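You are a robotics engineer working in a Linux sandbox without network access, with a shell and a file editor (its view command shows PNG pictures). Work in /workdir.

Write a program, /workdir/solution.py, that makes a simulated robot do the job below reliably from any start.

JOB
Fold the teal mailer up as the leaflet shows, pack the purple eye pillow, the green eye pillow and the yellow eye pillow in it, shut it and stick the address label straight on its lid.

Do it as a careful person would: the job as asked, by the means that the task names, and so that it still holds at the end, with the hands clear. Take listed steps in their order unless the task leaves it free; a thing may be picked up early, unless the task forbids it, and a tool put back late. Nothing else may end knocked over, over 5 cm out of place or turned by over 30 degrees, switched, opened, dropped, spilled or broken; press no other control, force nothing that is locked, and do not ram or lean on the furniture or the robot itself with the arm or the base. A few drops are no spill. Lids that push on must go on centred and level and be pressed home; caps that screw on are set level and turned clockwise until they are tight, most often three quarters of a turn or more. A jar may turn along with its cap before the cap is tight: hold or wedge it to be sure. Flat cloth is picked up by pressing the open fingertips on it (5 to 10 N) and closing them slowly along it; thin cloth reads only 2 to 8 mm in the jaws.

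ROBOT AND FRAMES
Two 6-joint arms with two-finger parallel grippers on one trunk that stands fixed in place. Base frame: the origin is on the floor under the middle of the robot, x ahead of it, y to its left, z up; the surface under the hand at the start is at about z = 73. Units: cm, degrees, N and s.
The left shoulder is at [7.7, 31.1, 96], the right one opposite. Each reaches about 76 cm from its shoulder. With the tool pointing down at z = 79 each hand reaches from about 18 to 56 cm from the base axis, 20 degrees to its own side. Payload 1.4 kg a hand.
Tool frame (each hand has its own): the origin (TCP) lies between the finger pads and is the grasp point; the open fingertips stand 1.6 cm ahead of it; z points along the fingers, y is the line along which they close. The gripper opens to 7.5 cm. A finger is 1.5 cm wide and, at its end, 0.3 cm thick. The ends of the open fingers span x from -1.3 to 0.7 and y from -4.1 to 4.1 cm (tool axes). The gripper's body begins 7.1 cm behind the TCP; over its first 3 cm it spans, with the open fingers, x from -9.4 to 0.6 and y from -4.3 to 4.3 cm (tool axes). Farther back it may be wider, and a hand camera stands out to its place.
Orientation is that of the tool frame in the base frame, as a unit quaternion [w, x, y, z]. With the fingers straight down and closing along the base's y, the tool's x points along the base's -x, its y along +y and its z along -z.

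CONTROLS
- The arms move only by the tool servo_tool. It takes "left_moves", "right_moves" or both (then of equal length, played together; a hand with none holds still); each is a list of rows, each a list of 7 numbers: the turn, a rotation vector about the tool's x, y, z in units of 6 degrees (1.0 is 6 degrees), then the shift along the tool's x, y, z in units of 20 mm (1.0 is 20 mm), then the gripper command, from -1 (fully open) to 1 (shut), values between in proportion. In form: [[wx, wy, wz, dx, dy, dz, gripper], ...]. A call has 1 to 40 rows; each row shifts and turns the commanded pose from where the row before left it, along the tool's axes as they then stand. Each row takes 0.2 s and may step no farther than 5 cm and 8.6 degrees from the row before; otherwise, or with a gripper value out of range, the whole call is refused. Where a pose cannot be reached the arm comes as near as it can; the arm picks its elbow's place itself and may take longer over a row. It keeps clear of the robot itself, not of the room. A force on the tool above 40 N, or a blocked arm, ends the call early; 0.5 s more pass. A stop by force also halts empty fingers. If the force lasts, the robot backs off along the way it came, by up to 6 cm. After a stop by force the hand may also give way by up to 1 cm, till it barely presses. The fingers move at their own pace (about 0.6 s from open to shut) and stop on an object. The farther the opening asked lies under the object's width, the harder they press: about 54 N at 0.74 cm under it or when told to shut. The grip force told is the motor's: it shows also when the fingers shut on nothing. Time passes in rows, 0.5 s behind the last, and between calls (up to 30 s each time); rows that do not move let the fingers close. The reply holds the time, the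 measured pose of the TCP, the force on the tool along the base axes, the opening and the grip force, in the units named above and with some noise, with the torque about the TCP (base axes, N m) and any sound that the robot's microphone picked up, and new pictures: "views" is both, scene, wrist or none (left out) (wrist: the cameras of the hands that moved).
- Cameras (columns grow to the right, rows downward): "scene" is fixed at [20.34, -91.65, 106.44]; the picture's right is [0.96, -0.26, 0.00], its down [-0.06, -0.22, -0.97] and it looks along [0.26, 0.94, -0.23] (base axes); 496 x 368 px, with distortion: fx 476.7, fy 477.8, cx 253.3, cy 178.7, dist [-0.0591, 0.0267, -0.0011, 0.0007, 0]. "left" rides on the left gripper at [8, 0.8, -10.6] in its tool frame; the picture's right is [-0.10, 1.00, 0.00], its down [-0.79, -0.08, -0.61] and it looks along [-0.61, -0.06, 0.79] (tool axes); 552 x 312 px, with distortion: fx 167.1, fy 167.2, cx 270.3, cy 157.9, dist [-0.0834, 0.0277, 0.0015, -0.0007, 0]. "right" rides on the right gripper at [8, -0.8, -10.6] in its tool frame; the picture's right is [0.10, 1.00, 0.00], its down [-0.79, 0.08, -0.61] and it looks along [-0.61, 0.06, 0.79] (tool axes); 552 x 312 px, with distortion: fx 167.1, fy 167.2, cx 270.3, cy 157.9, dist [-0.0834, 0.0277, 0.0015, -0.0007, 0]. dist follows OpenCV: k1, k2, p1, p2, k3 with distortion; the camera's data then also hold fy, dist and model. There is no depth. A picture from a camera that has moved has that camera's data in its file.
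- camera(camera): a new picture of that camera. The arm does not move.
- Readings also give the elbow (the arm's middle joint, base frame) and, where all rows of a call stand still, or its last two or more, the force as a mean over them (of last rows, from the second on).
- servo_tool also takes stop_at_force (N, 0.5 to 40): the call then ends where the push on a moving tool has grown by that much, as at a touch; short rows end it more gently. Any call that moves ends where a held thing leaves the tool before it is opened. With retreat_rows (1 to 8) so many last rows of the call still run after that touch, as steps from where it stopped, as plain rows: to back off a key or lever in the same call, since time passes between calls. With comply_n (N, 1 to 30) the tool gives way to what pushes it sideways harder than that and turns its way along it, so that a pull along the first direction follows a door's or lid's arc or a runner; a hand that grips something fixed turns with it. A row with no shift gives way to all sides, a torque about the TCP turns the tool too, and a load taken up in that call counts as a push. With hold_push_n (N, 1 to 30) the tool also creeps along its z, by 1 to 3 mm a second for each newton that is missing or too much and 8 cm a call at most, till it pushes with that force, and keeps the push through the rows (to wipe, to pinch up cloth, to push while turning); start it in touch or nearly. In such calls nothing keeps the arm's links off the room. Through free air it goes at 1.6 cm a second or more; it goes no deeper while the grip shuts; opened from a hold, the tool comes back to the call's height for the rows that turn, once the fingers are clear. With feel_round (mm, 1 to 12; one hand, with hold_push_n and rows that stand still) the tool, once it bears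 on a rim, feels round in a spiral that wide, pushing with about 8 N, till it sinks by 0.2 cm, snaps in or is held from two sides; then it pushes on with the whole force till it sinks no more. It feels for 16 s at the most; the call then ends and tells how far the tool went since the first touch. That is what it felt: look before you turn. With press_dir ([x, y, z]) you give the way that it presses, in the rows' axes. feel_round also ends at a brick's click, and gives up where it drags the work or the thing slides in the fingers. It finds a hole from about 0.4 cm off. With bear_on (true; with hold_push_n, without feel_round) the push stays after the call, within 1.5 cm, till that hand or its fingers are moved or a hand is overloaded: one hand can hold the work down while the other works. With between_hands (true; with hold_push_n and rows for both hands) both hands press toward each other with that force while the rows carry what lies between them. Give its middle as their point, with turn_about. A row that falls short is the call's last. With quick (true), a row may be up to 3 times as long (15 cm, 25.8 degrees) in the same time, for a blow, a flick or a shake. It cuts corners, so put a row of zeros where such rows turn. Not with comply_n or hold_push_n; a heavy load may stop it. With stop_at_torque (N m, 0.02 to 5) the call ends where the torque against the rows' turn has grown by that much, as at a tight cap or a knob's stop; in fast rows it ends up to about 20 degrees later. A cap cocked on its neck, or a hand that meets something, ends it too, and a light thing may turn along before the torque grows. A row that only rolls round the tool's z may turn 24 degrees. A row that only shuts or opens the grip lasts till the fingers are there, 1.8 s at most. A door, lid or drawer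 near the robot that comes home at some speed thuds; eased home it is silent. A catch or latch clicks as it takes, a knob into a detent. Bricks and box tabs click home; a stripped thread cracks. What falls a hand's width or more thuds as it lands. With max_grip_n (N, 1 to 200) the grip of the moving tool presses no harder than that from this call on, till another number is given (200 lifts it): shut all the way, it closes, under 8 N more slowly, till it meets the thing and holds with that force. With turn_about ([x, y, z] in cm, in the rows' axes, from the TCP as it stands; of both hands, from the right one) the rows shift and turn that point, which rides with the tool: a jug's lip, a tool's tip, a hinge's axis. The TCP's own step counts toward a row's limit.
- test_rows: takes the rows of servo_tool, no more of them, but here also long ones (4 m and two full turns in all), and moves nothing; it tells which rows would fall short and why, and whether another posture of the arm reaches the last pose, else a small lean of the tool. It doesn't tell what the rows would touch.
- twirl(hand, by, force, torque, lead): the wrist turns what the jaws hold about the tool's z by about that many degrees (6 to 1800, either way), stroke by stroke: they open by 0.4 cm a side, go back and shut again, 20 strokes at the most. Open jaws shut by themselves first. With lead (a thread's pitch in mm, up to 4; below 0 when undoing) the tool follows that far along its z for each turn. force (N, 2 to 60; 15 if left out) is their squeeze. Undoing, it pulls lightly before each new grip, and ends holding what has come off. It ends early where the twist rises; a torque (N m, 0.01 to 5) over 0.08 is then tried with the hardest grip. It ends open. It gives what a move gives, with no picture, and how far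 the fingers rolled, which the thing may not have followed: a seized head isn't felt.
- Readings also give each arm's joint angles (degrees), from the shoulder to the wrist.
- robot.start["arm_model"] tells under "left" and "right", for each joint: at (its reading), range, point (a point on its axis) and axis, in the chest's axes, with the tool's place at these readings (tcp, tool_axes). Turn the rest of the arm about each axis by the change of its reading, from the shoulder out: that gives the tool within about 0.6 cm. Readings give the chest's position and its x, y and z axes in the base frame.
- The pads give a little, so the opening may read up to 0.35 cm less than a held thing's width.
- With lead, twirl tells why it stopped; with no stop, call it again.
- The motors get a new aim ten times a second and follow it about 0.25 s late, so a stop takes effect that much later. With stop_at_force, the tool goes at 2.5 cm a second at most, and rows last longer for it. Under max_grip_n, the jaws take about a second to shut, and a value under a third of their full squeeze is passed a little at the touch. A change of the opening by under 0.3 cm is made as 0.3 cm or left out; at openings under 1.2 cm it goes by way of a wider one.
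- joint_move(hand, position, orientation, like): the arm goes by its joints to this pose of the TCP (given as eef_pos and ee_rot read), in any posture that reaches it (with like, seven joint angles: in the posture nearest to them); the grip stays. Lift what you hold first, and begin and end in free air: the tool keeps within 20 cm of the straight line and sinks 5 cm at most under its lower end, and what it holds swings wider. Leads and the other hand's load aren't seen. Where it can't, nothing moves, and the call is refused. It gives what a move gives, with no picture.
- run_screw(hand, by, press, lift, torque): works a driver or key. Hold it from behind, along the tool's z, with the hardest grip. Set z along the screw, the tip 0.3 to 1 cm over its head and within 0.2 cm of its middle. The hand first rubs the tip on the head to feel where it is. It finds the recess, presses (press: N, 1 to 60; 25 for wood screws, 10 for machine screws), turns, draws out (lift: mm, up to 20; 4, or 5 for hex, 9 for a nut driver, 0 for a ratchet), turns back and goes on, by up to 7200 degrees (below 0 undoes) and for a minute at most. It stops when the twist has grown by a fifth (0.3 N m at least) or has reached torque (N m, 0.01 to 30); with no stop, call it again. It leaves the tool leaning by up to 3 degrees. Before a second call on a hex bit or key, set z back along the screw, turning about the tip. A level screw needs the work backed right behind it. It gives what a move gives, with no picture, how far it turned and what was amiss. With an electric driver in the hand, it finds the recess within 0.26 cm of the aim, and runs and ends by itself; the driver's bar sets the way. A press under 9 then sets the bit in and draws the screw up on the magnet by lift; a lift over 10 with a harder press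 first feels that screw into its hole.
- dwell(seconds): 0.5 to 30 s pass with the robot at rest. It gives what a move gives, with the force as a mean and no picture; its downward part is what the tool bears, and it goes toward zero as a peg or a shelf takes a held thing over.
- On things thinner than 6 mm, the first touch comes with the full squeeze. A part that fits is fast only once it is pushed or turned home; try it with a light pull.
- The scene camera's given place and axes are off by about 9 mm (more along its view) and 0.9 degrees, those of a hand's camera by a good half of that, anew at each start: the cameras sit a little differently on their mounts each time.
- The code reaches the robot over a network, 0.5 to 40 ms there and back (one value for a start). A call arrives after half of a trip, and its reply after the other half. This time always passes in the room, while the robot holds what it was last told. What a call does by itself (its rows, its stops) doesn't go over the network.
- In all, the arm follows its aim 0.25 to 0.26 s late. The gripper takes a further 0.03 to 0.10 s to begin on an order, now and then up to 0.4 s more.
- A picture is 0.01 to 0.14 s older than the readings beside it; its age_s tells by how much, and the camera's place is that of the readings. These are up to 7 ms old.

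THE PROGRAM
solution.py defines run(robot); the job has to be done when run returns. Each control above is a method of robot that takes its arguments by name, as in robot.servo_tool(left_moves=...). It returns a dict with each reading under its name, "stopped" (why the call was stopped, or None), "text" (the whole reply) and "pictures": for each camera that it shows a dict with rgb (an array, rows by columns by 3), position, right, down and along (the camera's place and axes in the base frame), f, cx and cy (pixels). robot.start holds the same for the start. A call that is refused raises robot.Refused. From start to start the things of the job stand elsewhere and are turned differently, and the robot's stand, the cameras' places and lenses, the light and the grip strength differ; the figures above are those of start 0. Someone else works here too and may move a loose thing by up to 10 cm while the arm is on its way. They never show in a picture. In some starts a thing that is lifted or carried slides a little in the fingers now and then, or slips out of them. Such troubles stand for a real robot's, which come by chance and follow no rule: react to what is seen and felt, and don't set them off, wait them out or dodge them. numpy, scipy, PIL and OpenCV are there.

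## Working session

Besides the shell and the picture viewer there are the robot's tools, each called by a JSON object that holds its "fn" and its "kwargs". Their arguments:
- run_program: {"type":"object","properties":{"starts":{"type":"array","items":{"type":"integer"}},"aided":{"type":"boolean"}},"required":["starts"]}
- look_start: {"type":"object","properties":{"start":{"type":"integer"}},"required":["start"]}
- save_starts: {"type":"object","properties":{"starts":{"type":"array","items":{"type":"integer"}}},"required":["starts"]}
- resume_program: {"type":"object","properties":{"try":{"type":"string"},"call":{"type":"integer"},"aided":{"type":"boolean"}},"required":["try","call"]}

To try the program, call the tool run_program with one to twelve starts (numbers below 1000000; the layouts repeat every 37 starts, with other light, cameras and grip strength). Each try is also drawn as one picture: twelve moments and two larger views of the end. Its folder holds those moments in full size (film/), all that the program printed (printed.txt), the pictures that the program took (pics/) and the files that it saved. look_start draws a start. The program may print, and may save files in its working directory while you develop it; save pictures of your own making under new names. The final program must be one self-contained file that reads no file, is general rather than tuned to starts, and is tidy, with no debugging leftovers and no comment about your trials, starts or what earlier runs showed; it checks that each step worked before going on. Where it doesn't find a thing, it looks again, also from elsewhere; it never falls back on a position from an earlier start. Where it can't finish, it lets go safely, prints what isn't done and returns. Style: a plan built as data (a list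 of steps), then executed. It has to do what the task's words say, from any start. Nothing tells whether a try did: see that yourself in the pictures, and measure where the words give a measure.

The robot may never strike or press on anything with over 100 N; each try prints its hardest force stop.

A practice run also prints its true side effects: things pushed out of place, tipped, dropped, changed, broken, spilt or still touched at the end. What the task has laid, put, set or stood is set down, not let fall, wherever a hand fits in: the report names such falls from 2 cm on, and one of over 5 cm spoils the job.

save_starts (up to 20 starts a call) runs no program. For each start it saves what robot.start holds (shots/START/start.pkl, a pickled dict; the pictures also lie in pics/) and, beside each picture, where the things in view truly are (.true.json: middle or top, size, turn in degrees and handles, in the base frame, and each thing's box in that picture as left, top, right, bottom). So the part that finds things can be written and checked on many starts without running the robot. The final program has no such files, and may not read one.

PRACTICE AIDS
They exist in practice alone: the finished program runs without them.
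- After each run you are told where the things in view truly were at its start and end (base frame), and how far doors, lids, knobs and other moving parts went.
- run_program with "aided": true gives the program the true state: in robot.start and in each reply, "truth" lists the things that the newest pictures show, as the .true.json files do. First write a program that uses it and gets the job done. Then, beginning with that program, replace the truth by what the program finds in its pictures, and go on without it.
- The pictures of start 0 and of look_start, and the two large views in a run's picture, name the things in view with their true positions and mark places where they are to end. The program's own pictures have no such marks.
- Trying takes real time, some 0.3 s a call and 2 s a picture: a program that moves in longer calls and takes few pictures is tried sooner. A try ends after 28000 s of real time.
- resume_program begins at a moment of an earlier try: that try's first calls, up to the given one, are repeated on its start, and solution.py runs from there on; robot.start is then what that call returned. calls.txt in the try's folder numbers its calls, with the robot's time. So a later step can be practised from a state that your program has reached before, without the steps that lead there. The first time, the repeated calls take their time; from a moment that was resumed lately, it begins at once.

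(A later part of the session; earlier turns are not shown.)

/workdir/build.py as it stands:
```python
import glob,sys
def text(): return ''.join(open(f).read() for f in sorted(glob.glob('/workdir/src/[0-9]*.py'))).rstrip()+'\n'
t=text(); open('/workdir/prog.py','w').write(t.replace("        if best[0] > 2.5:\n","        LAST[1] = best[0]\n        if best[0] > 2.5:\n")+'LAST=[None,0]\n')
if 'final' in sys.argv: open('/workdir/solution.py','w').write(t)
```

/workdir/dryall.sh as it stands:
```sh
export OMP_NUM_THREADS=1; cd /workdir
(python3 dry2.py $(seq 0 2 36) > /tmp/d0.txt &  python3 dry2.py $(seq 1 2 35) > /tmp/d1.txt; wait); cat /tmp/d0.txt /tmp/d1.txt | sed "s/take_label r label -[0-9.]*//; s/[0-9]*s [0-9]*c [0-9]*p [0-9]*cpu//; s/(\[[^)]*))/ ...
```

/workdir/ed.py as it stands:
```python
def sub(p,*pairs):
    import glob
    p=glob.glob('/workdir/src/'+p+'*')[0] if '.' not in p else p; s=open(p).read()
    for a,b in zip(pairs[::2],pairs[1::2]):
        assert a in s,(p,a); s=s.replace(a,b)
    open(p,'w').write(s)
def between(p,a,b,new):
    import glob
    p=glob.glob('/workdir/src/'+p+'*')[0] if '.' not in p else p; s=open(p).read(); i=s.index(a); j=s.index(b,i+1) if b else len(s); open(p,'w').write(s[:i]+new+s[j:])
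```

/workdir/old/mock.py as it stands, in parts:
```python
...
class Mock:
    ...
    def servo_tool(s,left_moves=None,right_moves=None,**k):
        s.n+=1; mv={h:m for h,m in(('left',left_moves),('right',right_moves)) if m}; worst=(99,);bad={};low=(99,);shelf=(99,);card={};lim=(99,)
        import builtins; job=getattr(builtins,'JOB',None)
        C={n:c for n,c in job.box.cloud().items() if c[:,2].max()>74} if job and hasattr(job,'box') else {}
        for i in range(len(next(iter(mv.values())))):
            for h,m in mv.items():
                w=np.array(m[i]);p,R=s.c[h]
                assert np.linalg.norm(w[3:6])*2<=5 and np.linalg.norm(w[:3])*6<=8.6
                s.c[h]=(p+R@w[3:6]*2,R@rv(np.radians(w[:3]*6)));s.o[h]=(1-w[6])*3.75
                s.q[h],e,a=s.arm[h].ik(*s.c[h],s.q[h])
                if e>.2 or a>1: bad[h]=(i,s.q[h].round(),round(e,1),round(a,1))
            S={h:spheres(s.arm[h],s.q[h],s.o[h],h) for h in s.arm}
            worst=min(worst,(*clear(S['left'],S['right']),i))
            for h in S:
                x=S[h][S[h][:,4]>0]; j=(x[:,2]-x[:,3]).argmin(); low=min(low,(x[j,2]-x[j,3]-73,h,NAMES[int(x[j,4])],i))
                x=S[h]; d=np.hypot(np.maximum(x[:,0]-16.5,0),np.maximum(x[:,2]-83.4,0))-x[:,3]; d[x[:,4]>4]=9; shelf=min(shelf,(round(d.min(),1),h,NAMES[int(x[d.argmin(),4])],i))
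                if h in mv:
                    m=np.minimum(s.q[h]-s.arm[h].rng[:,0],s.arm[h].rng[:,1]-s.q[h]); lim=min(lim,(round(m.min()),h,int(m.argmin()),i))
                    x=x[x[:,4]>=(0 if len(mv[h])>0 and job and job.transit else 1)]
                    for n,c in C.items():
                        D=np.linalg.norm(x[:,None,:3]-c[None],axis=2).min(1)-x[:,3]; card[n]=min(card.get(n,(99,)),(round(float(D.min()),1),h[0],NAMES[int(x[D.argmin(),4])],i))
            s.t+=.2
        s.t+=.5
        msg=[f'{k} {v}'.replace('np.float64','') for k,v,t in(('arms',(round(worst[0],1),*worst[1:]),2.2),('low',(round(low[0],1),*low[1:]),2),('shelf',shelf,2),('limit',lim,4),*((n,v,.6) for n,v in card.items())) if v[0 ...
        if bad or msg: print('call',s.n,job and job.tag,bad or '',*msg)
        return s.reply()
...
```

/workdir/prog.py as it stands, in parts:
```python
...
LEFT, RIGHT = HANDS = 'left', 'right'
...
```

```bash
cd /workdir; PYTHONPATH=. python3 -c "
from ed import *
sub('9_plan','(-35, -37, -40, -45)','(-35, -38, -42)')"; python3 build.py; awk 'length>120' prog.py; export OMP_NUM_THREADS=1; (python3 dry2.py 6 11 27 28 29 30 > /tmp/d0.txt & python3 dry2.py 31 32 33 34 35 36 > /tmp/d1.txt; wait); cat /tmp/d0.txt /tmp/d1.txt | sed "s/take_label r label -[0-9.]*//; s/np.float64//g" | cut -c1-330; python3 build.py final; python3 -m py_compile solution.py
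```

```text
6 651s 316c 97p 12cpu 37,-2,0 41,-2,0 41,2,0 41,-2,0 [60 18]>[52 38]90 [65 34]>[44 38]90 ([0, 0], (0.2)) ([-8, 0], (0.2)) | fold_tuck l turn -7.7; start_wing l l turn -1.6; fold_wing l l turn -2.8; 
11 654s 315c 95p 13cpu 35,0,0 41,0,0 41,8,0 41,0,0 [53 38]>[52 41]90 [39 34]>[44 43]90 ([0, 0], (0.2)) ([-8, 0], (0.2)) | fold_wing l l turn -0.1; ; lay_label r arm -2.5
27 667s 323c 95p 13cpu 37,0,0 41,0,0 41,4,0 41,4,0 [29 45]>[35 48]90 [45 41]>[44 48]90 [58 33]>[52 46]90 ([0, 0], (0.2)) ([-8, 0], (0.2)) | fold_wing r r label -0.5; 
28 656s 323c 95p 12cpu 35,-4,0 41,-6,0 41,-6,0 41,-6,0 [33 27]>[35 32]90 [45 30]>[44 33]90 [56 15]>[52 31]90 ([0, 0], (0.2)) ([-8, 0], (0.2)) | fold_wing l l turn -0.1; ; lay_label r arm -2.1
29 638s 316c 95p 11cpu 32,-8,8 41,-6,0 39,0,0 41,-6,0 [42 24]>[44 33]90 [54 29]>[52 31]90 ([0, 0], (0.2)) ([-8, 0], (0.2)) | fold_wing l l turn -1.1; 
30 628s 309c 90p 10cpu 35,0,0 41,0,0 39,4,-8 39,4,-8 [41 34]>[52 41]90 [61 28]>[44 42]90 ([0, 0], (0.2)) ([-8, 0], (0.2)) | fold_tuck l turn -7.3; fold_wing l l turn -0.2; 
31 632s 305c 95p 12cpu 37,-2,0 41,-2,0 39,-2,0 39,-2,0 [32 33]>[35 33]90 ([0, 0], (0.2)) ([-8, 0], (0.2)) | fold_wing l l turn -1.1; ; lay_label r arm -2.1
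32 635s 305c 95p 12cpu 35,0,0 41,0,0 41,6,-8 41,6,-8 [42 41]>[52 36]90 ([0, 0], (0.2)) ([-8, 0], (0.2)) | fold_wing l l turn -0.1; ; lay_label r arm -2.5
33 618s 296c 95p 12cpu 37,0,0 41,0,0 39,6,0 39,6,0 ([0, 0], (0.2)) ([-8, 0], (0.2)) | start_wing l l turn -9.8; fold_wing l l turn -3.2; 
34 647s 314c 95p 12cpu 35,-4,0 41,-6,0 39,-4,0 39,-4,0 [44 33]>[44 33]90 [62 26]>[52 31]90 ([0, 0], (0.2)) ([-8, 0], (0.2)) | ; lay_label r arm -2.5
35 642s 313c 95p 12cpu 37,0,0 41,0,0 41,0,0 41,0,0 [36 43]>[35 43]90 [44 32]>[44 42]90 ([0, 0], (0.2)) ([-8, 0], (0.2)) | fold_wing l l turn -0.2; ; lay_label r arm -2.5
36 648s 315c 95p 12cpu 37,-2,0 41,-2,0 41,4,0 41,-2,0 [39 28]>[44 38]90 [55 23]>[52 36]90 ([0, 0], (0.2)) ([-8, 0], (0.2)) | fold_wing l l turn -0.1; ; lay_label r arm -2.5
```

```bash
cd /workdir; PYTHONPATH=. python3 -c "
from ed import *
sub('9_plan',\"\"\"[('take_label',), ('lay_label',), ('release_label',), ('press_label',), ('check_label',)]),\"\"\",\"\"\"[('take_label',), ('home', LEFT), ('lay_label',), ('release_label',), ('press_label',), ('check_label',)]),\"\"\")"; python3 build.py; awk 'length>120' prog.py; sh dryall.sh | sed "s/np.float64//g; s/.*(0.2)) |/|/; s/fold_[a-z]* l \(l \)\?turn -[0-9.]*; //g" | cut -c1-250; cat /tmp/d0.txt /tmp/d1.txt | wc -l;  python3 build.py final; python3 -m py_compile solution.py
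```

```text
0  34,-6,8 41,-6,0 39,0,0 41,-6,0 [45 27]>[44 33]90 [33 30]>[35 33]90   | clear_pillows l card-leaflet -0.2; home l l card-leaflet -0.2; lay_straight l card-leaflet -0.2; lay_straight r card-leaflet -0.2; pack y l route -0.9; 
2  37,-2,0 41,-2,0 41,0,0 41,0,0 [41 22]>[44 38]90 [56 19]>[52 36]90   | start_wing l l turn -1.6; fold_wing r r label -0.3; off_wing r r label -0.2; 
4  37,0,0 41,0,0 41,2,0 41,2,0 [44 32]>[44 43]90 [33 31]>[52 41]90 [59 31]>[35 43]90   | 
6  37,-2,0 41,-2,0 41,2,0 41,-2,0 [60 18]>[52 38]90 [65 34]>[44 38]90   | start_wing l l turn -1.6; 
8  32,0,8 41,2,0 39,12,0 41,0,0 [52 29]>[52 46]90 [38 41]>[44 46]90 drag[22 42]   | fold_wing r r label -0.6; off_wing r r label -0.6; 
10  37,0,0 41,0,0 41,10,0 41,0,0 [32 34]>[35 43]90 [47 35]>[44 43]90   | start_wing l l turn -9.6; 
12  34,-6,8 41,-12,0 41,-8,0 41,-12,0 [32 20]>[35 28]90 [50 23]>[44 28]90 drag[65 18]   | 
14  37,-2,0 41,-2,0 41,-2,0 41,-2,0 [34 34]>[44 38]90 [69 22]>[35 38]90   | 
16  31,-8,8 41,-6,0 39,-2,0 41,-6,0 [39 28]>[44 31]90 [54 24]>[52 31]90   | 
18  37,0,0 41,0,0 39,8,0 41,0,0 [32 33]>[35 43]90 [44 34]>[44 43]90 [63 30]>[52 41]90   | clear_pillows l card-leaflet -0.2; home l l card-leaflet -0.2; lay_straight l card-leaflet -0.2; lay_straight r card-leaflet -0.2; 
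20  31,2,8 39,4,0 39,12,-8 41,0,0 [35 36]>[52 41]90 [44 21]>[35 43]90 drag[22 36]   | raise_back l shelf -0.3; raise_back l turn -2.2; 
22  32,-8,8 41,-6,0 39,-2,0 41,-6,0 [45 31]>[44 31]90 [49 16]>[52 31]90   | 
24  37,-2,0 41,-2,0 41,-2,0 41,-2,0 [33 31]>[44 38]90 [50 23]>[35 38]90   | 
26  34,-6,8 41,-12,0 39,-8,0 41,-12,0 [33 18]>[35 28]90 [46 15]>[44 28]90 drag[62 10] [55 16]>[52 26]90   | raise_back l yellow 0; 
28  35,-4,0 41,-6,0 41,-6,0 41,-6,0 [33 27]>[35 32]90 [45 30]>[44 33]90 [56 15]>[52 31]90   | 
30  35,0,0 41,0,0 39,4,-8 39,4,-8 [41 34]>[52 41]90 [61 28]>[44 42]90   | 
32  35,0,0 41,0,0 41,6,-8 41,6,-8 [42 41]>[52 36]90   | 
36  37,-2,0 41,-2,0 41,4,0 41,-2,0 [39 28]>[44 38]90 [55 23]>[52 36]90   | 
1  37,0,0 41,0,0 39,6,0 39,6,0 [28 29]>[35 48]90 [66 41]>[44 48]90   | fold_wing r r label -0.7; off_wing r r label -0.4; 
3  35,-4,0 41,-6,0 41,-4,-8 41,-4,-8 [56 21]>[52 31]90 [40 31]>[44 33]90 [26 18]>[35 30]90   | 
5  35,0,0 41,0,0 41,2,0 41,2,0 [44 36]>[44 43]90 [60 21]>[52 41]90   | start_wing l l turn -1.6; fold_wing r r label -0.5; off_wing r r label -0.6; 
7  35,0,0 41,0,0 39,4,0 39,4,0 [41 33]>[44 43]90   | fold_wing r r label -0.7; off_wing r r label -0.6; 
9  37,-2,0 41,-2,0 41,-2,0 41,-2,0 [31 27]>[44 38]90 [47 26]>[52 36]90 [63 20]>[35 38]90   | 
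11  35,0,0 41,0,0 41,8,0 41,0,0 [53 38]>[52 41]90 [39 34]>[44 43]90   | 
13  35,-4,0 41,-6,0 39,0,0 41,-6,0 [44 24]>[44 33]90 [57 20]>[52 31]90 [28 24]>[35 33]90   | clear_pillows l card-leaflet -0.2; clear_pillows l card-yellow -0.1; home l l card-leaflet -0.2; lay_straight l card-leaflet -0.2; lay_straight r card-leafle
15  37,0,0 41,0,0 41,8,0 41,0,0 [37 35]>[35 43]90 [51 31]>[44 43]90 [65 28]>[52 41]90   | clear_pillows l card-leaflet -0.2; home l l card-leaflet -0.2; lay_straight l card-leaflet -0.2; lay_straight r card-leaflet -0.2; start_wing l l turn -1.4; 
17  31,-8,8 41,-6,0 42,0,-16 41,-6,-8 [34 23]>[35 33]90 [23 20]>[52 31]90 [46 11]>[44 31]90   | 
21  37,0,0 41,0,0 41,8,0 41,0,0 [33 37]>[35 43]90 [48 39]>[44 43]90 drag[65 21] [58 27]>[52 41]90   | clear_pillows l card-yellow -0.2; start_wing l l turn -9.7; 
23  37,-4,8 41,-12,0 39,-8,0 41,-12,0 [38 26]>[44 28]90 [63 25]>[35 28]90 [65 11]>[52 28]90   | raise_back l yellow -0.1; 
25  35,-4,0 41,-6,0 39,0,0 41,-6,0 [27 22]>[44 33]90 [54 22]>[52 31]90 [38 18]>[35 33]90   | 
27  37,0,0 41,0,0 41,4,0 41,4,0 [29 45]>[35 48]90 [45 41]>[44 48]90 [58 33]>[52 46]90   | fold_wing r r label -0.5; 
29  32,-8,8 41,-6,0 39,0,0 41,-6,0 [42 24]>[44 33]90 [54 29]>[52 31]90   | 
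31  37,-2,0 41,-2,0 39,-2,0 39,-2,0 [32 33]>[35 33]90   | 
33  37,0,0 41,0,0 39,6,0 39,6,0   | start_wing l l turn -9.8; 
35  37,0,0 41,0,0 41,0,0 41,0,0 [36 43]>[35 43]90 [44 32]>[44 42]90   | 
37
```

{"fn": "run_program", "kwargs": {"starts": [249,250,251,252,253,254,256,257,258,302,270,292]}}

```text
start 249: the program ran to its end; ended at 845 s after 513 calls; force stops 0; side effects: none; picture: runs/142_start249/film.png
truly, at the start (base frame, cm): teal mailer middle [32.0, 13.1, 73.1], turned -92.0 degrees; eye pillow middle [29.2, 44.8, 73.9], turned -113.0 degrees; teal mailer inside top [32.4, 13.1, 73.3], turned -92.0 degrees; eye pillow middle [58.1, 33.1, 73.9], turned -156.0 degrees; eye pillow middle [45.4, 41.1, 73.9], turned -178.0 degrees; address label middle [58.6, -29.9, 80.5], turned -68.0 degrees; teal mailer right wall top middle [31.3, -4.6, 73.1], turned to 0.0 degrees (shut 90.0, open 0.0); teal mailer right outer wall middle [31.4, -1.0, 73.1], turned to 0.0 degrees (shut 90.0, open 0.0); teal mailer right front ear middle [21.7, 0.0, 73.1], turned to -0.0 degrees (shut 90.0, open 0.0); teal mailer right inner wall middle [31.2, -8.1, 73.1], turned to 0.0 degrees (shut 90.0, open 0.0); teal mailer right back ear middle [41.2, -0.7, 73.1], turned to 0.0 degrees (shut 90.0, open 0.0); teal mailer front wall middle [22.1, 13.5, 73.1], turned to 0.0 degrees (shut 90.0, open 0.0); teal mailer back wall middle [41.9, 12.7, 73.1], turned to -0.0 degrees (shut 90.0, open 0.0); teal mailer left outer wall middle [32.5, 27.2, 73.1], turned to 0.0 degrees (shut 90.0, open 0.0); teal mailer left wall top middle [32.7, 30.8, 73.1], turned to 0.0 degrees (shut 90.0, open 0.0); teal mailer left front ear middle [22.7, 27.0, 73.1],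 turned to -0.0 degrees (shut 90.0, open 0.0)
truly, at the end (base frame, cm): address label middle [46.9, 0.6, 79.6], turned -82.0 degrees; guide rod middle [33.4, -53.0, 75.0], turned -90.0 degrees; tear bar middle [28.5, -53.0, 75.4], turned -90.0 degrees; teal mailer left wall top middle [43.7, 12.7, 79.7], turned to 85.8 degrees (shut 90.0, open 0.0); bar holder middle [30.7, -53.0, 74.0], turned -90.0 degrees; cheek plate middle [46.7, -49.6, 76.4], turned -90.0 degrees; teal mailer left outer wall middle [43.7, 13.0, 76.4], turned to 89.6 degrees (shut 90.0, open 0.0); teal mailer left inner wall middle [43.8, 12.3, 76.5], turned to 93.6 degrees (shut 90.0, open 0.0); cheek plate middle [46.7, -53.2, 76.4], turned -90.0 degrees; foam insert middle [36.7, 58.5, 75.3], turned -89.0 degrees; cheek plate middle [46.7, -56.8, 76.4], turned 90.0 degrees; cheek holder middle [46.7, -55.0, 73.7], turned -90.0 degrees; teal mailer right wall top middle [47.7, -8.0, 79.7], turned to 90.3 degrees (shut 90.0, open 0.0); teal mailer right outer wall middle [47.7, -8.3, 76.4], turned to 89.6 degrees (shut 90.0, open 0.0); teal mailer right inner wall middle [47.6, -7.6, 76.4], turned to 89.1 degrees (shut 90.0, open 0.0); cheek plate middle [46.7, -60.4, 76.4], turned -90.0 degrees
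truly, parts that move: teal mailer right wall top turns from 90 (shut) to 0 (open) degrees: 0 at the start, 0 to 99.3 on the way, 90.3 at the end; teal mailer right outer wall turns from 90 (shut) to 0 (open) degrees: 0 at the start, -0.1 to 90.3 on the way, 89.6 at the end; teal mailer right front ear turns from 90 (shut) to 0 (open) degrees: -0 at the start, -0 to 168.9 on the way, 89.6 at the end; teal mailer right inner wall turns from 90 (shut) to 0 (open) degrees: 0 at the start, 0 to 103.8 on the way, 89.1 at the end; teal mailer right back ear turns from 90 (shut) to 0 (open) degrees: 0 at the start, -16.1 to 168.3 on the way, 89.6 at the end; teal mailer front wall turns from 90 (shut) to 0 (open) degrees: 0 at the start, 0 to 89.5 on the way, 89.2 at the end; teal mailer back wall turns from 90 (shut) to 0 (open) degrees: -0 at the start, -0.1 to 150.4 on the way, 91.2 at the end; teal mailer left outer wall turns from 90 (shut) to 0 (open) degrees: 0 at the start, 0 to 90.3 on the way, 89.6 at the end
The mailer is folded, packed, shut and labelled.

start 250: the program ran to its end; ended at 834 s after 521 calls; force stops 1, the hardest at 40 N; side effects: none; picture: runs/142_start250/film.png
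truly, at the start (base frame, cm): teal mailer middle [40.1, -12.3, 73.1], turned -110.0 degrees; eye pillow middle [32.7, 27.1, 73.9], turned 30.0 degrees; teal mailer inside top [40.5, -12.4, 73.3], turned -110.0 degrees; eye pillow middle [45.0, 30.1, 73.9], turned -152.0 degrees; eye pillow middle [55.7, 15.1, 73.9], turned 42.0 degrees; address label middle [59.9, -40.5, 80.5], turned -70.0 degrees; teal mailer right outer wall middle [35.3, -25.5, 73.1], turned to 0.0 degrees (shut 90.0, open 0.0); teal mailer right front ear middle [26.4, -21.6, 73.1], turned to -0.0 degrees (shut 90.0, open 0.0); teal mailer right wall top middle [34.1, -28.9, 73.1], turned to 0.0 degrees (shut 90.0, open 0.0); teal mailer front wall middle [30.8, -8.9, 73.1], turned to 0.0 degrees (shut 90.0, open 0.0); teal mailer right inner wall middle [32.9, -32.2, 73.1], turned to 0.0 degrees (shut 90.0, open 0.0); teal mailer right back ear middle [44.7, -28.3, 73.1], turned to 0.0 degrees (shut 90.0, open 0.0); teal mailer back wall middle [49.5, -15.6, 73.1], turned to -0.0 degrees (shut 90.0, open 0.0); foam insert middle [41.7, 43.5, 75.3], turned -89.0 degrees; teal mailer right lid wing middle [54.6, -30.4, 73.1], turned to 0.0 degrees (shut 90.0, open 0.0); teal mailer left outer wall middle [44.9, 1.0, 73.1], turned to 0.0 degrees (shut 90.0, open 0.0)
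truly, at the end (base frame, cm): address label middle [43.4, -0.2, 79.6], turned -80.0 degrees; foam insert middle [41.7, 43.5, 75.3], turned -89.0 degrees; teal mailer left wall top middle [41.1, 12.0, 79.7], turned to 88.0 degrees (shut 90.0, open 0.0); teal mailer left outer wall middle [41.0, 12.3, 76.4], turned to 89.6 degrees (shut 90.0, open 0.0); teal mailer left inner wall middle [41.1, 11.6, 76.5], turned to 91.3 degrees (shut 90.0, open 0.0); teal mailer left lid wing middle [41.3, 10.7, 77.0], turned to 103.0 degrees (shut 90.0, open 0.0); teal mailer right wall top middle [44.6, -8.7, 79.7], turned to 83.2 degrees (shut 90.0, open 0.0); teal mailer right outer wall middle [44.7, -9.1, 76.4], turned to 89.6 degrees (shut 90.0, open 0.0); teal mailer right inner wall middle [44.6, -8.4, 76.5], turned to 96.1 degrees (shut 90.0, open 0.0); greeting card middle [59.3, 42.5, 76.6], turned -90.0 degrees; gift tray middle [41.7, 62.0, 75.1], turned -90.0 degrees; card holder middle [59.2, 42.5, 73.9], turned -90.0 degrees; lavender tube middle [59.2, 49.5, 76.8], turned -90.0 degrees; teal mailer lid middle [42.9, 1.6, 79.4], turned to 91.1 degrees (shut 90.0, open 0.0); label feeder middle [63.5, -39.2, 76.7], turned -70.0 degrees; teal mailer front wall middle [36.3, 0.5, 76.4], turned to 89.4 degrees (shut 90.0, open 0.0)
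truly, parts that move: teal mailer right outer wall turns from 90 (shut) to 0 (open) degrees: 0 at the start, -0.1 to 90.4 on the way, 89.6 at the end; teal mailer right front ear turns from 90 (shut) to 0 (open) degrees: -0 at the start, -0 to 166.2 on the way, 89.6 at the end; teal mailer right wall top turns from 90 (shut) to 0 (open) degrees: 0 at the start, 0 to 99.3 on the way, 83.2 at the end; teal mailer front wall turns from 90 (shut) to 0 (open) degrees: 0 at the start, 0 to 91.2 on the way, 89.4 at the end; teal mailer right inner wall turns from 90 (shut) to 0 (open) degrees: 0 at the start, 0 to 110.4 on the way, 96.1 at the end; teal mailer right back ear turns from 90 (shut) to 0 (open) degrees: 0 at the start, -15.2 to 166 on the way, 89.6 at the end; teal mailer back wall turns from 90 (shut) to 0 (open) degrees: -0 at the start, -0.1 to 150.2 on the way, 90.9 at the end; teal mailer right lid wing turns from 90 (shut) to 0 (open) degrees: 0 at the start, -21.7 to 172 on the way, 93.6 at the end
The mailer is folded, packed, shut and labelled.

start 251: the program ran to its end; ended at 1193 s after 727 calls; force stops 0; side effects: none; picture: runs/142_start251/film.png
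truly, at the start (base frame, cm): teal mailer middle [33.3, -7.6, 73.1], turned -70.0 degrees; eye pillow middle [29.7, 26.7, 73.9], turned -27.0 degrees; teal mailer inside top [33.7, -7.4, 73.3], turned -70.0 degrees; eye pillow middle [41.7, 24.5, 73.9], turned 10.0 degrees; eye pillow middle [53.7, 28.9, 73.9], turned -143.0 degrees; address label middle [51.4, -34.8, 80.5], turned -103.0 degrees; gift tray middle [36.7, 62.0, 75.1], turned -90.0 degrees; foam insert middle [36.7, 43.5, 75.3], turned -89.0 degrees; teal mailer front wall middle [24.1, -11.0, 73.1], turned to 0.0 degrees (shut 90.0, open 0.0); teal mailer left front ear middle [19.5, 1.7, 73.1], turned to -0.0 degrees (shut 90.0, open 0.0); pillow mist bottle middle [54.2, 60.5, 77.2], turned -90.0 degrees; lavender tube middle [54.2, 49.5, 76.8], turned -90.0 degrees; roll-on bottle middle [54.2, 55.0, 76.2], turned -90.0 degrees; teal mailer left outer wall middle [28.4, 5.7, 73.1], turned to 0.0 degrees (shut 90.0, open 0.0); teal mailer right front ear middle [28.8, -23.6, 73.1], turned to -0.0 degrees (shut 90.0, open 0.0); teal mailer right outer wall middle [38.2, -20.8, 73.1], turned to 0.0 degrees (shut 90.0, open 0.0)
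truly, at the end (base frame, cm): address label middle [47.0, -0.9, 79.6], turned -75.0 degrees; foam insert middle [36.7, 43.5, 75.3], turned -89.0 degrees; label feeder middle [55.1, -35.7, 76.7], turned -103.0 degrees; teal mailer left wall top middle [43.6, 10.9, 79.7], turned to 89.8 degrees (shut 90.0, open 0.0); greeting card middle [54.3, 42.5, 76.6], turned -90.0 degrees; teal mailer left outer wall middle [43.6, 11.2, 76.4], turned to 89.6 degrees (shut 90.0, open 0.0); teal mailer left inner wall middle [43.7, 10.6, 76.5], turned to 89.6 degrees (shut 90.0, open 0.0); card holder middle [54.2, 42.5, 73.9], turned -90.0 degrees; teal mailer left lid wing middle [44.0, 9.6, 77.0], turned to 103.0 degrees (shut 90.0, open 0.0); teal mailer right wall top middle [48.9, -9.5, 79.7], turned to 79.6 degrees (shut 90.0, open 0.0); lavender tube middle [54.2, 49.5, 76.8], turned -90.0 degrees; gift tray middle [36.7, 62.0, 75.1], turned -90.0 degrees; teal mailer right outer wall middle [49.0, -9.8, 76.4], turned to 89.7 degrees (shut 90.0, open 0.0); teal mailer right inner wall middle [48.8, -9.1, 76.6], turned to 99.7 degrees (shut 90.0, open 0.0); roll-on bottle middle [54.2, 55.0, 76.2], turned -90.0 degrees; teal mailer front wall middle [39.8, -0.9, 76.4], turned to 89.3 degrees (shut 90.0, open 0.0)
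truly, parts that move: teal mailer front wall turns from 90 (shut) to 0 (open) degrees: 0 at the start, 0 to 90.2 on the way, 89.3 at the end; teal mailer left front ear turns from 90 (shut) to 0 (open) degrees: -0 at the start, -0 to 167 on the way, 89.6 at the end; teal mailer left outer wall turns from 90 (shut) to 0 (open) degrees: 0 at the start, 0 to 90.4 on the way, 89.6 at the end; teal mailer right front ear turns from 90 (shut) to 0 (open) degrees: -0 at the start, -0.1 to 166.8 on the way, 89.6 at the end; teal mailer right outer wall turns from 90 (shut) to 0 (open) degrees: 0 at the start, -0.1 to 90.4 on the way, 89.7 at the end; teal mailer left inner wall turns from 90 (shut) to 0 (open) degrees: 0 at the start, -0.1 to 109.8 on the way, 89.6 at the end; teal mailer left wall top turns from 90 (shut) to 0 (open) degrees: 0 at the start, 0 to 99.3 on the way, 89.8 at the end; teal mailer right inner wall turns from 90 (shut) to 0 (open) degrees: 0 at the start, 0 to 114.4 on the way, 99.7 at the end
The mailer is folded, packed, shut and labelled.

start 252: the program ran to its end; ended at 819 s after 504 calls; force stops 0; side effects: none; picture: runs/142_start252/film.png
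truly, at the start (base frame, cm): teal mailer middle [36.7, -0.6, 73.1], turned -88.0 degrees; eye pillow middle [27.8, 32.5, 73.9], turned 168.0 degrees; teal mailer inside top [37.1, -0.6, 73.3], turned -88.0 degrees; eye pillow middle [40.8, 34.3, 73.9], turned -74.0 degrees; eye pillow middle [60.6, 27.5, 73.9], turned 162.0 degrees; address label middle [46.6, -32.0, 80.5], turned -115.0 degrees; teal mailer left inner wall middle [35.8, 20.6, 73.1], turned to 0.0 degrees (shut 90.0, open 0.0); teal mailer left wall top middle [35.9, 17.1, 73.1], turned to 0.0 degrees (shut 90.0, open 0.0); teal mailer right front ear middle [27.5, -14.5, 73.1], turned to -0.0 degrees (shut 90.0, open 0.0); teal mailer right outer wall middle [37.3, -14.7, 73.1], turned to 0.0 degrees (shut 90.0, open 0.0); teal mailer front wall middle [26.8, -1.0, 73.1], turned to 0.0 degrees (shut 90.0, open 0.0); teal mailer left outer wall middle [36.1, 13.5, 73.1], turned to 0.0 degrees (shut 90.0, open 0.0); teal mailer right wall top middle [37.4, -18.3, 73.1], turned to 0.0 degrees (shut 90.0, open 0.0); teal mailer left back ear middle [45.9, 13.3, 73.1], turned to 0.0 degrees (shut 90.0, open 0.0); teal mailer right inner wall middle [37.6, -21.8, 73.1], turned to 0.0 degrees (shut 90.0, open 0.0); teal mailer right back ear middle [47.0, -13.7, 73.1], turned to 0.0 degrees (shut 90.0, open 0.0)
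truly, at the end (base frame, cm): address label middle [48.1, 1.3, 79.6], turned -76.0 degrees; label feeder middle [50.0, -33.6, 76.7], turned -115.0 degrees; foam insert middle [36.7, 53.5, 75.3], turned -89.0 degrees; teal mailer left wall top middle [44.6, 12.9, 79.7], turned to 86.5 degrees (shut 90.0, open 0.0); teal mailer left outer wall middle [44.5, 13.2, 76.4], turned to 89.6 degrees (shut 90.0, open 0.0); teal mailer left inner wall middle [44.7, 12.5, 76.5], turned to 92.9 degrees (shut 90.0, open 0.0); guide rod middle [33.4, -58.0, 75.0], turned -90.0 degrees; tear bar middle [28.5, -58.0, 75.4], turned -90.0 degrees; cheek plate middle [46.7, -54.6, 76.4], turned -90.0 degrees; bar holder middle [30.7, -58.0, 74.0], turned -90.0 degrees; greeting card middle [54.3, 52.5, 76.6], turned -90.0 degrees; cheek plate middle [46.7, -58.2, 76.4], turned -90.0 degrees; teal mailer right wall top middle [50.0, -7.5, 79.7], turned to 88.3 degrees (shut 90.0, open 0.0); card holder middle [54.2, 52.5, 73.9], turned -90.0 degrees; teal mailer right outer wall middle [50.1, -7.8, 76.4], turned to 89.6 degrees (shut 90.0, open 0.0); teal mailer right inner wall middle [49.9, -7.1, 76.5], turned to 91.1 degrees (shut 90.0, open 0.0)
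truly, parts that move: teal mailer left inner wall turns from 90 (shut) to 0 (open) degrees: 0 at the start, -0.1 to 111.1 on the way, 92.9 at the end; teal mailer left wall top turns from 90 (shut) to 0 (open) degrees: 0 at the start, -0.1 to 98.8 on the way, 86.5 at the end; teal mailer right front ear turns from 90 (shut) to 0 (open) degrees: -0 at the start, -0.2 to 162.6 on the way, 89.6 at the end; teal mailer right outer wall turns from 90 (shut) to 0 (open) degrees: 0 at the start, -0.1 to 90.4 on the way, 89.6 at the end; teal mailer front wall turns from 90 (shut) to 0 (open) degrees: 0 at the start, 0 to 89.9 on the way, 89.2 at the end; teal mailer left outer wall turns from 90 (shut) to 0 (open) degrees: 0 at the start, 0 to 90.3 on the way, 89.6 at the end; teal mailer right wall top turns from 90 (shut) to 0 (open) degrees: 0 at the start, 0 to 99.3 on the way, 88.3 at the end; teal mailer left back ear turns from 90 (shut) to 0 (open) degrees: 0 at the start, -29.8 to 157.8 on the way, 89.6 at the end
The mailer is folded, packed, shut and labelled.

start 253: the program ran to its end; ended at 813 s after 501 calls; force stops 0; side effects: none; picture: runs/142_start253/film.png
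truly, at the start (base frame, cm): teal mailer middle [41.4, -1.9, 73.1], turned -105.0 degrees; eye pillow middle [31.9, 33.2, 73.9], turned -28.0 degrees; teal mailer inside top [41.8, -2.0, 73.3], turned -105.0 degrees; eye pillow middle [43.0, 38.2, 73.9], turned -175.0 degrees; eye pillow middle [56.7, 33.0, 73.9], turned 118.0 degrees; address label middle [52.2, -37.8, 80.5], turned -71.0 degrees; teal mailer right front ear middle [28.5, -12.3, 73.1], turned to -0.0 degrees (shut 90.0, open 0.0); teal mailer front wall middle [31.9, 0.7, 73.1], turned to 0.0 degrees (shut 90.0, open 0.0); teal mailer right outer wall middle [37.7, -15.5, 73.1], turned to 0.0 degrees (shut 90.0, open 0.0); teal mailer right wall top middle [36.8, -19.0, 73.1], turned to 0.0 degrees (shut 90.0, open 0.0); teal mailer right inner wall middle [35.8, -22.4, 73.1], turned to 0.0 degrees (shut 90.0, open 0.0); teal mailer right back ear middle [47.3, -17.5, 73.1], turned to 0.0 degrees (shut 90.0, open 0.0); teal mailer back wall middle [51.0, -4.5, 73.1], turned to -0.0 degrees (shut 90.0, open 0.0); teal mailer left front ear middle [35.6, 13.7, 73.1], turned to -0.0 degrees (shut 90.0, open 0.0); teal mailer left outer wall middle [45.2, 11.7, 73.1], turned to 0.0 degrees (shut 90.0, open 0.0); foam insert middle [41.7, 53.5, 75.3], turned -89.0 degrees
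truly, at the end (base frame, cm): address label middle [45.3, -0.9, 79.6], turned -81.0 degrees; teal mailer left wall top middle [42.1, 11.9, 79.7], turned to 87.4 degrees (shut 90.0, open 0.0); teal mailer left outer wall middle [42.0, 12.3, 76.4], turned to 89.6 degrees (shut 90.0, open 0.0); teal mailer left inner wall middle [42.2, 11.6, 76.5], turned to 92.0 degrees (shut 90.0, open 0.0); foam insert middle [41.7, 53.5, 75.3], turned -89.0 degrees; tear bar middle [33.5, -58.0, 75.4], turned -90.0 degrees; label feeder middle [55.8, -36.6, 76.7], turned -71.0 degrees; guide rod middle [38.4, -58.0, 75.0], turned -90.0 degrees; bar holder middle [35.7, -58.0, 74.0], turned -90.0 degrees; teal mailer right wall top middle [46.5, -8.6, 79.6], turned to 90.5 degrees (shut 90.0, open 0.0); teal mailer right outer wall middle [46.5, -9.0, 76.4], turned to 89.6 degrees (shut 90.0, open 0.0); cheek plate middle [51.7, -54.6, 76.4], turned -90.0 degrees; teal mailer right inner wall middle [46.4, -8.3, 76.4], turned to 88.9 degrees (shut 90.0, open 0.0); teal mailer lid middle [44.3, 1.7, 79.4], turned to 90.9 degrees (shut 90.0, open 0.0); cheek plate middle [51.7, -58.2, 76.4], turned -90.0 degrees; teal mailer front wall middle [37.7, 0.3, 76.4], turned to 89.2 degrees (shut 90.0, open 0.0)
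truly, parts that move: teal mailer right front ear turns from 90 (shut) to 0 (open) degrees: -0 at the start, -0.5 to 167.2 on the way, 89.6 at the end; teal mailer front wall turns from 90 (shut) to 0 (open) degrees: 0 at the start, 0 to 89.5 on the way, 89.2 at the end; teal mailer right outer wall turns from 90 (shut) to 0 (open) degrees: 0 at the start, -0.1 to 90.4 on the way, 89.6 at the end; teal mailer right wall top turns from 90 (shut) to 0 (open) degrees: 0 at the start, 0 to 99.6 on the way, 90.5 at the end; teal mailer right inner wall turns from 90 (shut) to 0 (open) degrees: 0 at the start, 0 to 100.6 on the way, 88.9 at the end; teal mailer right back ear turns from 90 (shut) to 0 (open) degrees: 0 at the start, -15.8 to 168.3 on the way, 89.6 at the end; teal mailer back wall turns from 90 (shut) to 0 (open) degrees: -0 at the start, -0.1 to 150.4 on the way, 91.1 at the end; teal mailer left front ear turns from 90 (shut) to 0 (open) degrees: -0 at the start, -0 to 169 on the way, 89.6 at the end
The mailer is folded, packed, shut and labelled.

start 254: the program ran to its end; ended at 848 s after 523 calls; force stops 2, the hardest at 40 N; side effects: none; picture: runs/142_start254/film.png
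truly, at the start (base frame, cm): teal mailer middle [31.5, 7.9, 73.1], turned -74.0 degrees; eye pillow middle [27.3, 42.8, 73.9], turned 58.0 degrees; teal mailer inside top [31.9, 8.0, 73.3], turned -74.0 degrees; eye pillow middle [42.0, 40.7, 73.9], turned -4.0 degrees; eye pillow middle [53.5, 47.4, 73.9], turned 77.0 degrees; address label middle [48.2, -31.4, 80.5], turned -73.0 degrees; teal mailer right front ear middle [25.8, -7.7, 73.1], turned to -0.0 degrees (shut 90.0, open 0.0); teal mailer front wall middle [22.0, 5.2, 73.1], turned to 0.0 degrees (shut 90.0, open 0.0); teal mailer right outer wall middle [35.3, -5.7, 73.1], turned to 0.0 degrees (shut 90.0, open 0.0); teal mailer right wall top middle [36.3, -9.1, 73.1], turned to 0.0 degrees (shut 90.0, open 0.0); teal mailer right inner wall middle [37.3, -12.5, 73.1], turned to 0.0 degrees (shut 90.0, open 0.0); teal mailer left inner wall middle [25.7, 28.3, 73.1], turned to 0.0 degrees (shut 90.0, open 0.0); teal mailer right back ear middle [44.6, -2.4, 73.1], turned to 0.0 degrees (shut 90.0, open 0.0); teal mailer back wall middle [41.1, 10.6, 73.1], turned to -0.0 degrees (shut 90.0, open 0.0); teal mailer left wall top middle [26.7, 24.9, 73.1], turned to 0.0 degrees (shut 90.0, open 0.0); teal mailer left back ear middle [37.3, 23.5, 73.1], turned to 0.0 degrees (shut 90.0, open 0.0)
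truly, at the end (base frame, cm): address label middle [47.2, 0.4, 79.6], turned -80.0 degrees; label feeder middle [51.8, -30.3, 76.7], turned -73.0 degrees; guide rod middle [33.4, -53.0, 75.0], turned -90.0 degrees; tear bar middle [28.5, -53.0, 75.4], turned -90.0 degrees; bar holder middle [30.7, -53.0, 74.0], turned -90.0 degrees; teal mailer left wall top middle [44.3, 12.5, 79.7], turned to 82.7 degrees (shut 90.0, open 0.0); cheek plate middle [46.7, -49.6, 76.4], turned -90.0 degrees; teal mailer left outer wall middle [44.2, 12.8, 76.4], turned to 89.6 degrees (shut 90.0, open 0.0); teal mailer left inner wall middle [44.4, 12.1, 76.5], turned to 96.6 degrees (shut 90.0, open 0.0); cheek plate middle [46.7, -53.2, 76.4], turned -90.0 degrees; foam insert middle [36.7, 58.5, 75.3], turned -89.0 degrees; cheek plate middle [46.7, -56.8, 76.4], turned 90.0 degrees; cheek holder middle [46.7, -55.0, 73.7], turned -90.0 degrees; teal mailer right wall top middle [48.8, -8.1, 79.7], turned to 86.4 degrees (shut 90.0, open 0.0); teal mailer right outer wall middle [48.9, -8.4, 76.4], turned to 89.6 degrees (shut 90.0, open 0.0); cheek plate middle [46.7, -60.4, 76.4], turned -90.0 degrees
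truly, parts that move: teal mailer right front ear turns from 90 (shut) to 0 (open) degrees: -0 at the start, -0.5 to 163.9 on the way, 89.6 at the end; teal mailer front wall turns from 90 (shut) to 0 (open) degrees: 0 at the start, 0 to 89.6 on the way, 89.2 at the end; teal mailer right outer wall turns from 90 (shut) to 0 (open) degrees: 0 at the start, -0.1 to 90.4 on the way, 89.6 at the end; teal mailer right wall top turns from 90 (shut) to 0 (open) degrees: 0 at the start, 0 to 98.9 on the way, 86.4 at the end; teal mailer right inner wall turns from 90 (shut) to 0 (open) degrees: 0 at the start, 0 to 112 on the way, 92.9 at the end; teal mailer left inner wall turns from 90 (shut) to 0 (open) degrees: 0 at the start, -0.1 to 111.9 on the way, 96.6 at the end; teal mailer right back ear turns from 90 (shut) to 0 (open) degrees: 0 at the start, -14.6 to 170 on the way, 89.6 at the end; teal mailer back wall turns from 90 (shut) to 0 (open) degrees: -0 at the start, -0.1 to 149.9 on the way, 91.2 at the end
The mailer is folded, packed, shut and labelled.

start 256: the program ran to its end; ended at 844 s after 522 calls; force stops 0; side effects: none; picture: runs/142_start256/film.png
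truly, at the start (base frame, cm): teal mailer middle [39.2, -6.7, 73.1], turned -114.0 degrees; eye pillow middle [32.2, 30.2, 73.9], turned -161.0 degrees; teal mailer inside top [39.5, -6.9, 73.3], turned -114.0 degrees; eye pillow middle [44.4, 33.3, 73.9], turned 17.0 degrees; eye pillow middle [62.1, 26.4, 73.9], turned -4.0 degrees; address label middle [53.1, -39.8, 80.5], turned -61.0 degrees; teal mailer right front ear middle [24.8, -15.1, 73.1], turned to -0.0 degrees (shut 90.0, open 0.0); teal mailer right outer wall middle [33.5, -19.6, 73.1], turned to 0.0 degrees (shut 90.0, open 0.0); teal mailer right wall top middle [32.0, -22.9, 73.1], turned to 0.0 degrees (shut 90.0, open 0.0); teal mailer front wall middle [30.1, -2.7, 73.1], turned to 0.0 degrees (shut 90.0, open 0.0); teal mailer right inner wall middle [30.6, -26.1, 73.1], turned to 0.0 degrees (shut 90.0, open 0.0); teal mailer left front ear middle [35.6, 9.6, 73.1], turned to -0.0 degrees (shut 90.0, open 0.0); teal mailer right back ear middle [42.7, -23.0, 73.1], turned to 0.0 degrees (shut 90.0, open 0.0); teal mailer back wall middle [48.2, -10.7, 73.1], turned to -0.0 degrees (shut 90.0, open 0.0); teal mailer left wall top middle [46.3, 9.5, 73.1], turned to 0.0 degrees (shut 90.0, open 0.0); teal mailer left inner wall middle [47.7, 12.7, 73.1], turned to 0.0 degrees (shut 90.0, open 0.0)
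truly, at the end (base frame, cm): address label middle [47.2, -1.5, 79.6], turned -76.0 degrees; foam insert middle [41.7, 48.5, 75.3], turned -89.0 degrees; teal mailer left wall top middle [44.1, 10.5, 79.7], turned to 88.2 degrees (shut 90.0, open 0.0); teal mailer left outer wall middle [44.0, 10.9, 76.4], turned to 89.6 degrees (shut 90.0, open 0.0); label feeder middle [56.5, -38.0, 76.7], turned -61.0 degrees; teal mailer left inner wall middle [44.2, 10.2, 76.5], turned to 91.1 degrees (shut 90.0, open 0.0); teal mailer left lid wing middle [44.4, 9.2, 77.0], turned to 103.1 degrees (shut 90.0, open 0.0); teal mailer right wall top middle [49.5, -9.8, 79.7], turned to 83.5 degrees (shut 90.0, open 0.0); teal mailer right outer wall middle [49.6, -10.1, 76.4], turned to 89.6 degrees (shut 90.0, open 0.0); tear bar middle [33.5, -63.0, 75.4], turned -90.0 degrees; teal mailer right inner wall middle [49.4, -9.4, 76.5], turned to 95.8 degrees (shut 90.0, open 0.0); guide rod middle [38.4, -63.0, 75.0], turned -90.0 degrees; greeting card middle [59.3, 47.5, 76.6], turned -90.0 degrees; bar holder middle [35.7, -63.0, 74.0], turned -90.0 degrees; card holder middle [59.2, 47.5, 73.9], turned -90.0 degrees; cheek plate middle [51.7, -59.6, 76.4], turned -90.0 degrees
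truly, parts that move: teal mailer right front ear turns from 90 (shut) to 0 (open) degrees: -0 at the start, -0.1 to 167.5 on the way, 89.6 at the end; teal mailer right outer wall turns from 90 (shut) to 0 (open) degrees: 0 at the start, -0.1 to 90.3 on the way, 89.6 at the end; teal mailer right wall top turns from 90 (shut) to 0 (open) degrees: 0 at the start, 0 to 92.3 on the way, 83.5 at the end; teal mailer front wall turns from 90 (shut) to 0 (open) degrees: 0 at the start, 0 to 91.2 on the way, 89.4 at the end; teal mailer right inner wall turns from 90 (shut) to 0 (open) degrees: 0 at the start, 0 to 111.6 on the way, 95.8 at the end; teal mailer left front ear turns from 90 (shut) to 0 (open) degrees: -0 at the start, -0 to 165 on the way, 89.6 at the end; teal mailer right back ear turns from 90 (shut) to 0 (open) degrees: 0 at the start, -14.6 to 168 on the way, 89.6 at the end; teal mailer back wall turns from 90 (shut) to 0 (open) degrees: -0 at the start, -0.1 to 149.9 on the way, 91 at the end
The mailer is folded, packed, shut and labelled.

start 257: the program ran to its end; ended at 857 s after 529 calls; force stops 0; side effects: none; picture: runs/142_start257/film.png
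truly, at the start (base frame, cm): teal mailer middle [40.0, 0.9, 73.1], turned -124.0 degrees; eye pillow middle [35.7, 42.6, 73.9], turned -87.0 degrees; teal mailer inside top [40.3, 0.7, 73.3], turned -124.0 degrees; eye pillow middle [43.5, 32.0, 73.9], turned -180.0 degrees; eye pillow middle [52.8, 34.2, 73.9], turned 25.0 degrees; address label middle [61.0, -36.5, 80.5], turned -53.0 degrees; teal mailer right front ear middle [24.3, -4.8, 73.1], turned to -0.0 degrees (shut 90.0, open 0.0); teal mailer right outer wall middle [32.1, -10.8, 73.1], turned to 0.0 degrees (shut 90.0, open 0.0); teal mailer right wall top middle [30.1, -13.8, 73.1], turned to 0.0 degrees (shut 90.0, open 0.0); teal mailer front wall middle [31.8, 6.4, 73.1], turned to 0.0 degrees (shut 90.0, open 0.0); teal mailer right inner wall middle [28.1, -16.7, 73.1], turned to 0.0 degrees (shut 90.0, open 0.0); teal mailer right back ear middle [40.5, -15.7, 73.1], turned to 0.0 degrees (shut 90.0, open 0.0); teal mailer left front ear middle [39.4, 17.6, 73.1], turned to -0.0 degrees (shut 90.0, open 0.0); teal mailer back wall middle [48.2, -4.6, 73.1], turned to -0.0 degrees (shut 90.0, open 0.0); teal mailer left outer wall middle [47.8, 12.6, 73.1], turned to 0.0 degrees (shut 90.0, open 0.0); teal mailer left wall top middle [49.8, 15.6, 73.1], turned to 0.0 degrees (shut 90.0, open 0.0)
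truly, at the end (base frame, cm): address label middle [46.7, -0.1, 79.6], turned -80.0 degrees; teal mailer left wall top middle [44.2, 12.6, 79.7], turned to 85.2 degrees (shut 90.0, open 0.0); foam insert middle [41.7, 53.5, 75.3], turned -89.0 degrees; teal mailer left outer wall middle [44.1, 12.9, 76.4], turned to 89.6 degrees (shut 90.0, open 0.0); teal mailer left inner wall middle [44.3, 12.2, 76.5], turned to 94.1 degrees (shut 90.0, open 0.0); tear bar middle [33.5, -58.0, 75.4], turned -90.0 degrees; guide rod middle [38.4, -58.0, 75.0], turned -90.0 degrees; bar holder middle [35.7, -58.0, 74.0], turned -90.0 degrees; teal mailer right wall top middle [48.6, -8.0, 79.7], turned to 86.1 degrees (shut 90.0, open 0.0); cheek plate middle [51.7, -54.6, 76.4], turned -90.0 degrees; teal mailer right outer wall middle [48.6, -8.3, 76.4], turned to 89.6 degrees (shut 90.0, open 0.0); teal mailer right inner wall middle [48.5, -7.6, 76.5], turned to 93.3 degrees (shut 90.0, open 0.0); cheek plate middle [51.7, -58.2, 76.4], turned -90.0 degrees; label feeder middle [64.1, -34.2, 76.7], turned -53.0 degrees; teal mailer lid middle [46.4, 2.3, 79.4], turned to 91.1 degrees (shut 90.0, open 0.0); teal mailer front wall middle [39.8, 0.9, 76.4], turned to 89.4 degrees (shut 90.0, open 0.0)
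truly, parts that move: teal mailer right front ear turns from 90 (shut) to 0 (open) degrees: -0 at the start, -0 to 168.8 on the way, 89.6 at the end; teal mailer right outer wall turns from 90 (shut) to 0 (open) degrees: 0 at the start, -0.1 to 90.4 on the way, 89.6 at the end; teal mailer right wall top turns from 90 (shut) to 0 (open) degrees: 0 at the start, 0 to 99.2 on the way, 86.1 at the end; teal mailer front wall turns from 90 (shut) to 0 (open) degrees: 0 at the start, 0 to 89.5 on the way, 89.4 at the end; teal mailer right inner wall turns from 90 (shut) to 0 (open) degrees: 0 at the start, 0 to 110.4 on the way, 93.3 at the end; teal mailer right back ear turns from 90 (shut) to 0 (open) degrees: 0 at the start, -16.8 to 171.8 on the way, 89.6 at the end; teal mailer left front ear turns from 90 (shut) to 0 (open) degrees: -0 at the start, -0 to 164.2 on the way, 89.6 at the end; teal mailer back wall turns from 90 (shut) to 0 (open) degrees: -0 at the start, -0.1 to 150.7 on the way, 90.9 at the end
The mailer is folded, packed, shut and labelled.

start 258: the program ran to its end; ended at 824 s after 498 calls; force stops 0; side effects: none; picture: runs/142_start258/film.png
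truly, at the start (base frame, cm): teal mailer middle [33.1, -8.2, 73.1], turned -109.0 degrees; eye pillow middle [26.9, 28.6, 73.9], turned -180.0 degrees; teal mailer inside top [33.5, -8.3, 73.3], turned -109.0 degrees; eye pillow middle [39.0, 27.7, 73.9], turned 23.0 degrees; eye pillow middle [54.9, 23.4, 73.9], turned 161.0 degrees; address label middle [47.9, -40.0, 80.5], turned -81.0 degrees; foam insert middle [36.7, 48.5, 75.3], turned -89.0 degrees; teal mailer front wall middle [23.8, -4.9, 73.1], turned to 0.0 degrees (shut 90.0, open 0.0); teal mailer right front ear middle [19.4, -17.6, 73.1], turned to -0.0 degrees (shut 90.0, open 0.0); teal mailer right outer wall middle [28.4, -21.5, 73.1], turned to 0.0 degrees (shut 90.0, open 0.0); teal mailer right wall top middle [27.2, -24.9, 73.1], turned to 0.0 degrees (shut 90.0, open 0.0); teal mailer back wall middle [42.5, -11.5, 73.1], turned to -0.0 degrees (shut 90.0, open 0.0); gift tray middle [36.7, 67.0, 75.1], turned -90.0 degrees; teal mailer left front ear middle [28.4, 7.8, 73.1], turned to -0.0 degrees (shut 90.0, open 0.0); teal mailer right inner wall middle [26.0, -28.2, 73.1], turned to 0.0 degrees (shut 90.0, open 0.0); teal mailer right back ear middle [37.8, -24.2, 73.1], turned to 0.0 degrees (shut 90.0, open 0.0)
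truly, at the end (base frame, cm): address label middle [46.5, -1.4, 79.6], turned -78.0 degrees; foam insert middle [36.7, 48.5, 75.3], turned -89.0 degrees; label feeder middle [51.7, -39.5, 76.7], turned -81.0 degrees; teal mailer left wall top middle [43.8, 10.9, 79.7], turned to 88.4 degrees (shut 90.0, open 0.0); teal mailer left outer wall middle [43.8, 11.2, 76.4], turned to 89.6 degrees (shut 90.0, open 0.0); greeting card middle [54.3, 47.5, 76.6], turned -90.0 degrees; teal mailer left inner wall middle [43.9, 10.5, 76.5], turned to 91.0 degrees (shut 90.0, open 0.0); teal mailer right wall top middle [48.0, -9.7, 79.7], turned to 87.1 degrees (shut 90.0, open 0.0); teal mailer left lid wing middle [44.1, 9.5, 77.0], turned to 103.1 degrees (shut 90.0, open 0.0); card holder middle [54.2, 47.5, 73.9], turned -90.0 degrees; teal mailer right outer wall middle [48.1, -10.1, 76.4], turned to 89.6 degrees (shut 90.0, open 0.0); teal mailer right inner wall middle [48.0, -9.4, 76.5], turned to 92.2 degrees (shut 90.0, open 0.0); lavender tube middle [54.2, 54.5, 76.8], turned -90.0 degrees; guide rod middle [33.4, -63.0, 75.0], turned -90.0 degrees; tear bar middle [28.5, -63.0, 75.4], turned -90.0 degrees; cheek plate middle [46.7, -59.6, 76.4], turned -90.0 degrees
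truly, parts that move: teal mailer front wall turns from 90 (shut) to 0 (open) degrees: 0 at the start, 0 to 89.6 on the way, 89.2 at the end; teal mailer right front ear turns from 90 (shut) to 0 (open) degrees: -0 at the start, -0.1 to 165.2 on the way, 89.6 at the end; teal mailer right outer wall turns from 90 (shut) to 0 (open) degrees: 0 at the start, -0.1 to 90.4 on the way, 89.6 at the end; teal mailer right wall top turns from 90 (shut) to 0 (open) degrees: 0 at the start, 0 to 97.9 on the way, 87.1 at the end; teal mailer back wall turns from 90 (shut) to 0 (open) degrees: -0 at the start, -0.1 to 150.4 on the way, 91.2 at the end; teal mailer left front ear turns from 90 (shut) to 0 (open) degrees: -0 at the start, -0 to 168.6 on the way, 89.6 at the end; teal mailer right inner wall turns from 90 (shut) to 0 (open) degrees: 0 at the start, 0 to 104.9 on the way, 92.2 at the end; teal mailer right back ear turns from 90 (shut) to 0 (open) degrees: 0 at the start, -32.3 to 169.5 on the way, 89.6 at the end
The mailer is folded, packed, shut and labelled.

start 302: the program ran to its end; ended at 1064 s after 690 calls; force stops 3, the hardest at 40 N; side effects: none; picture: runs/142_start302/film.png
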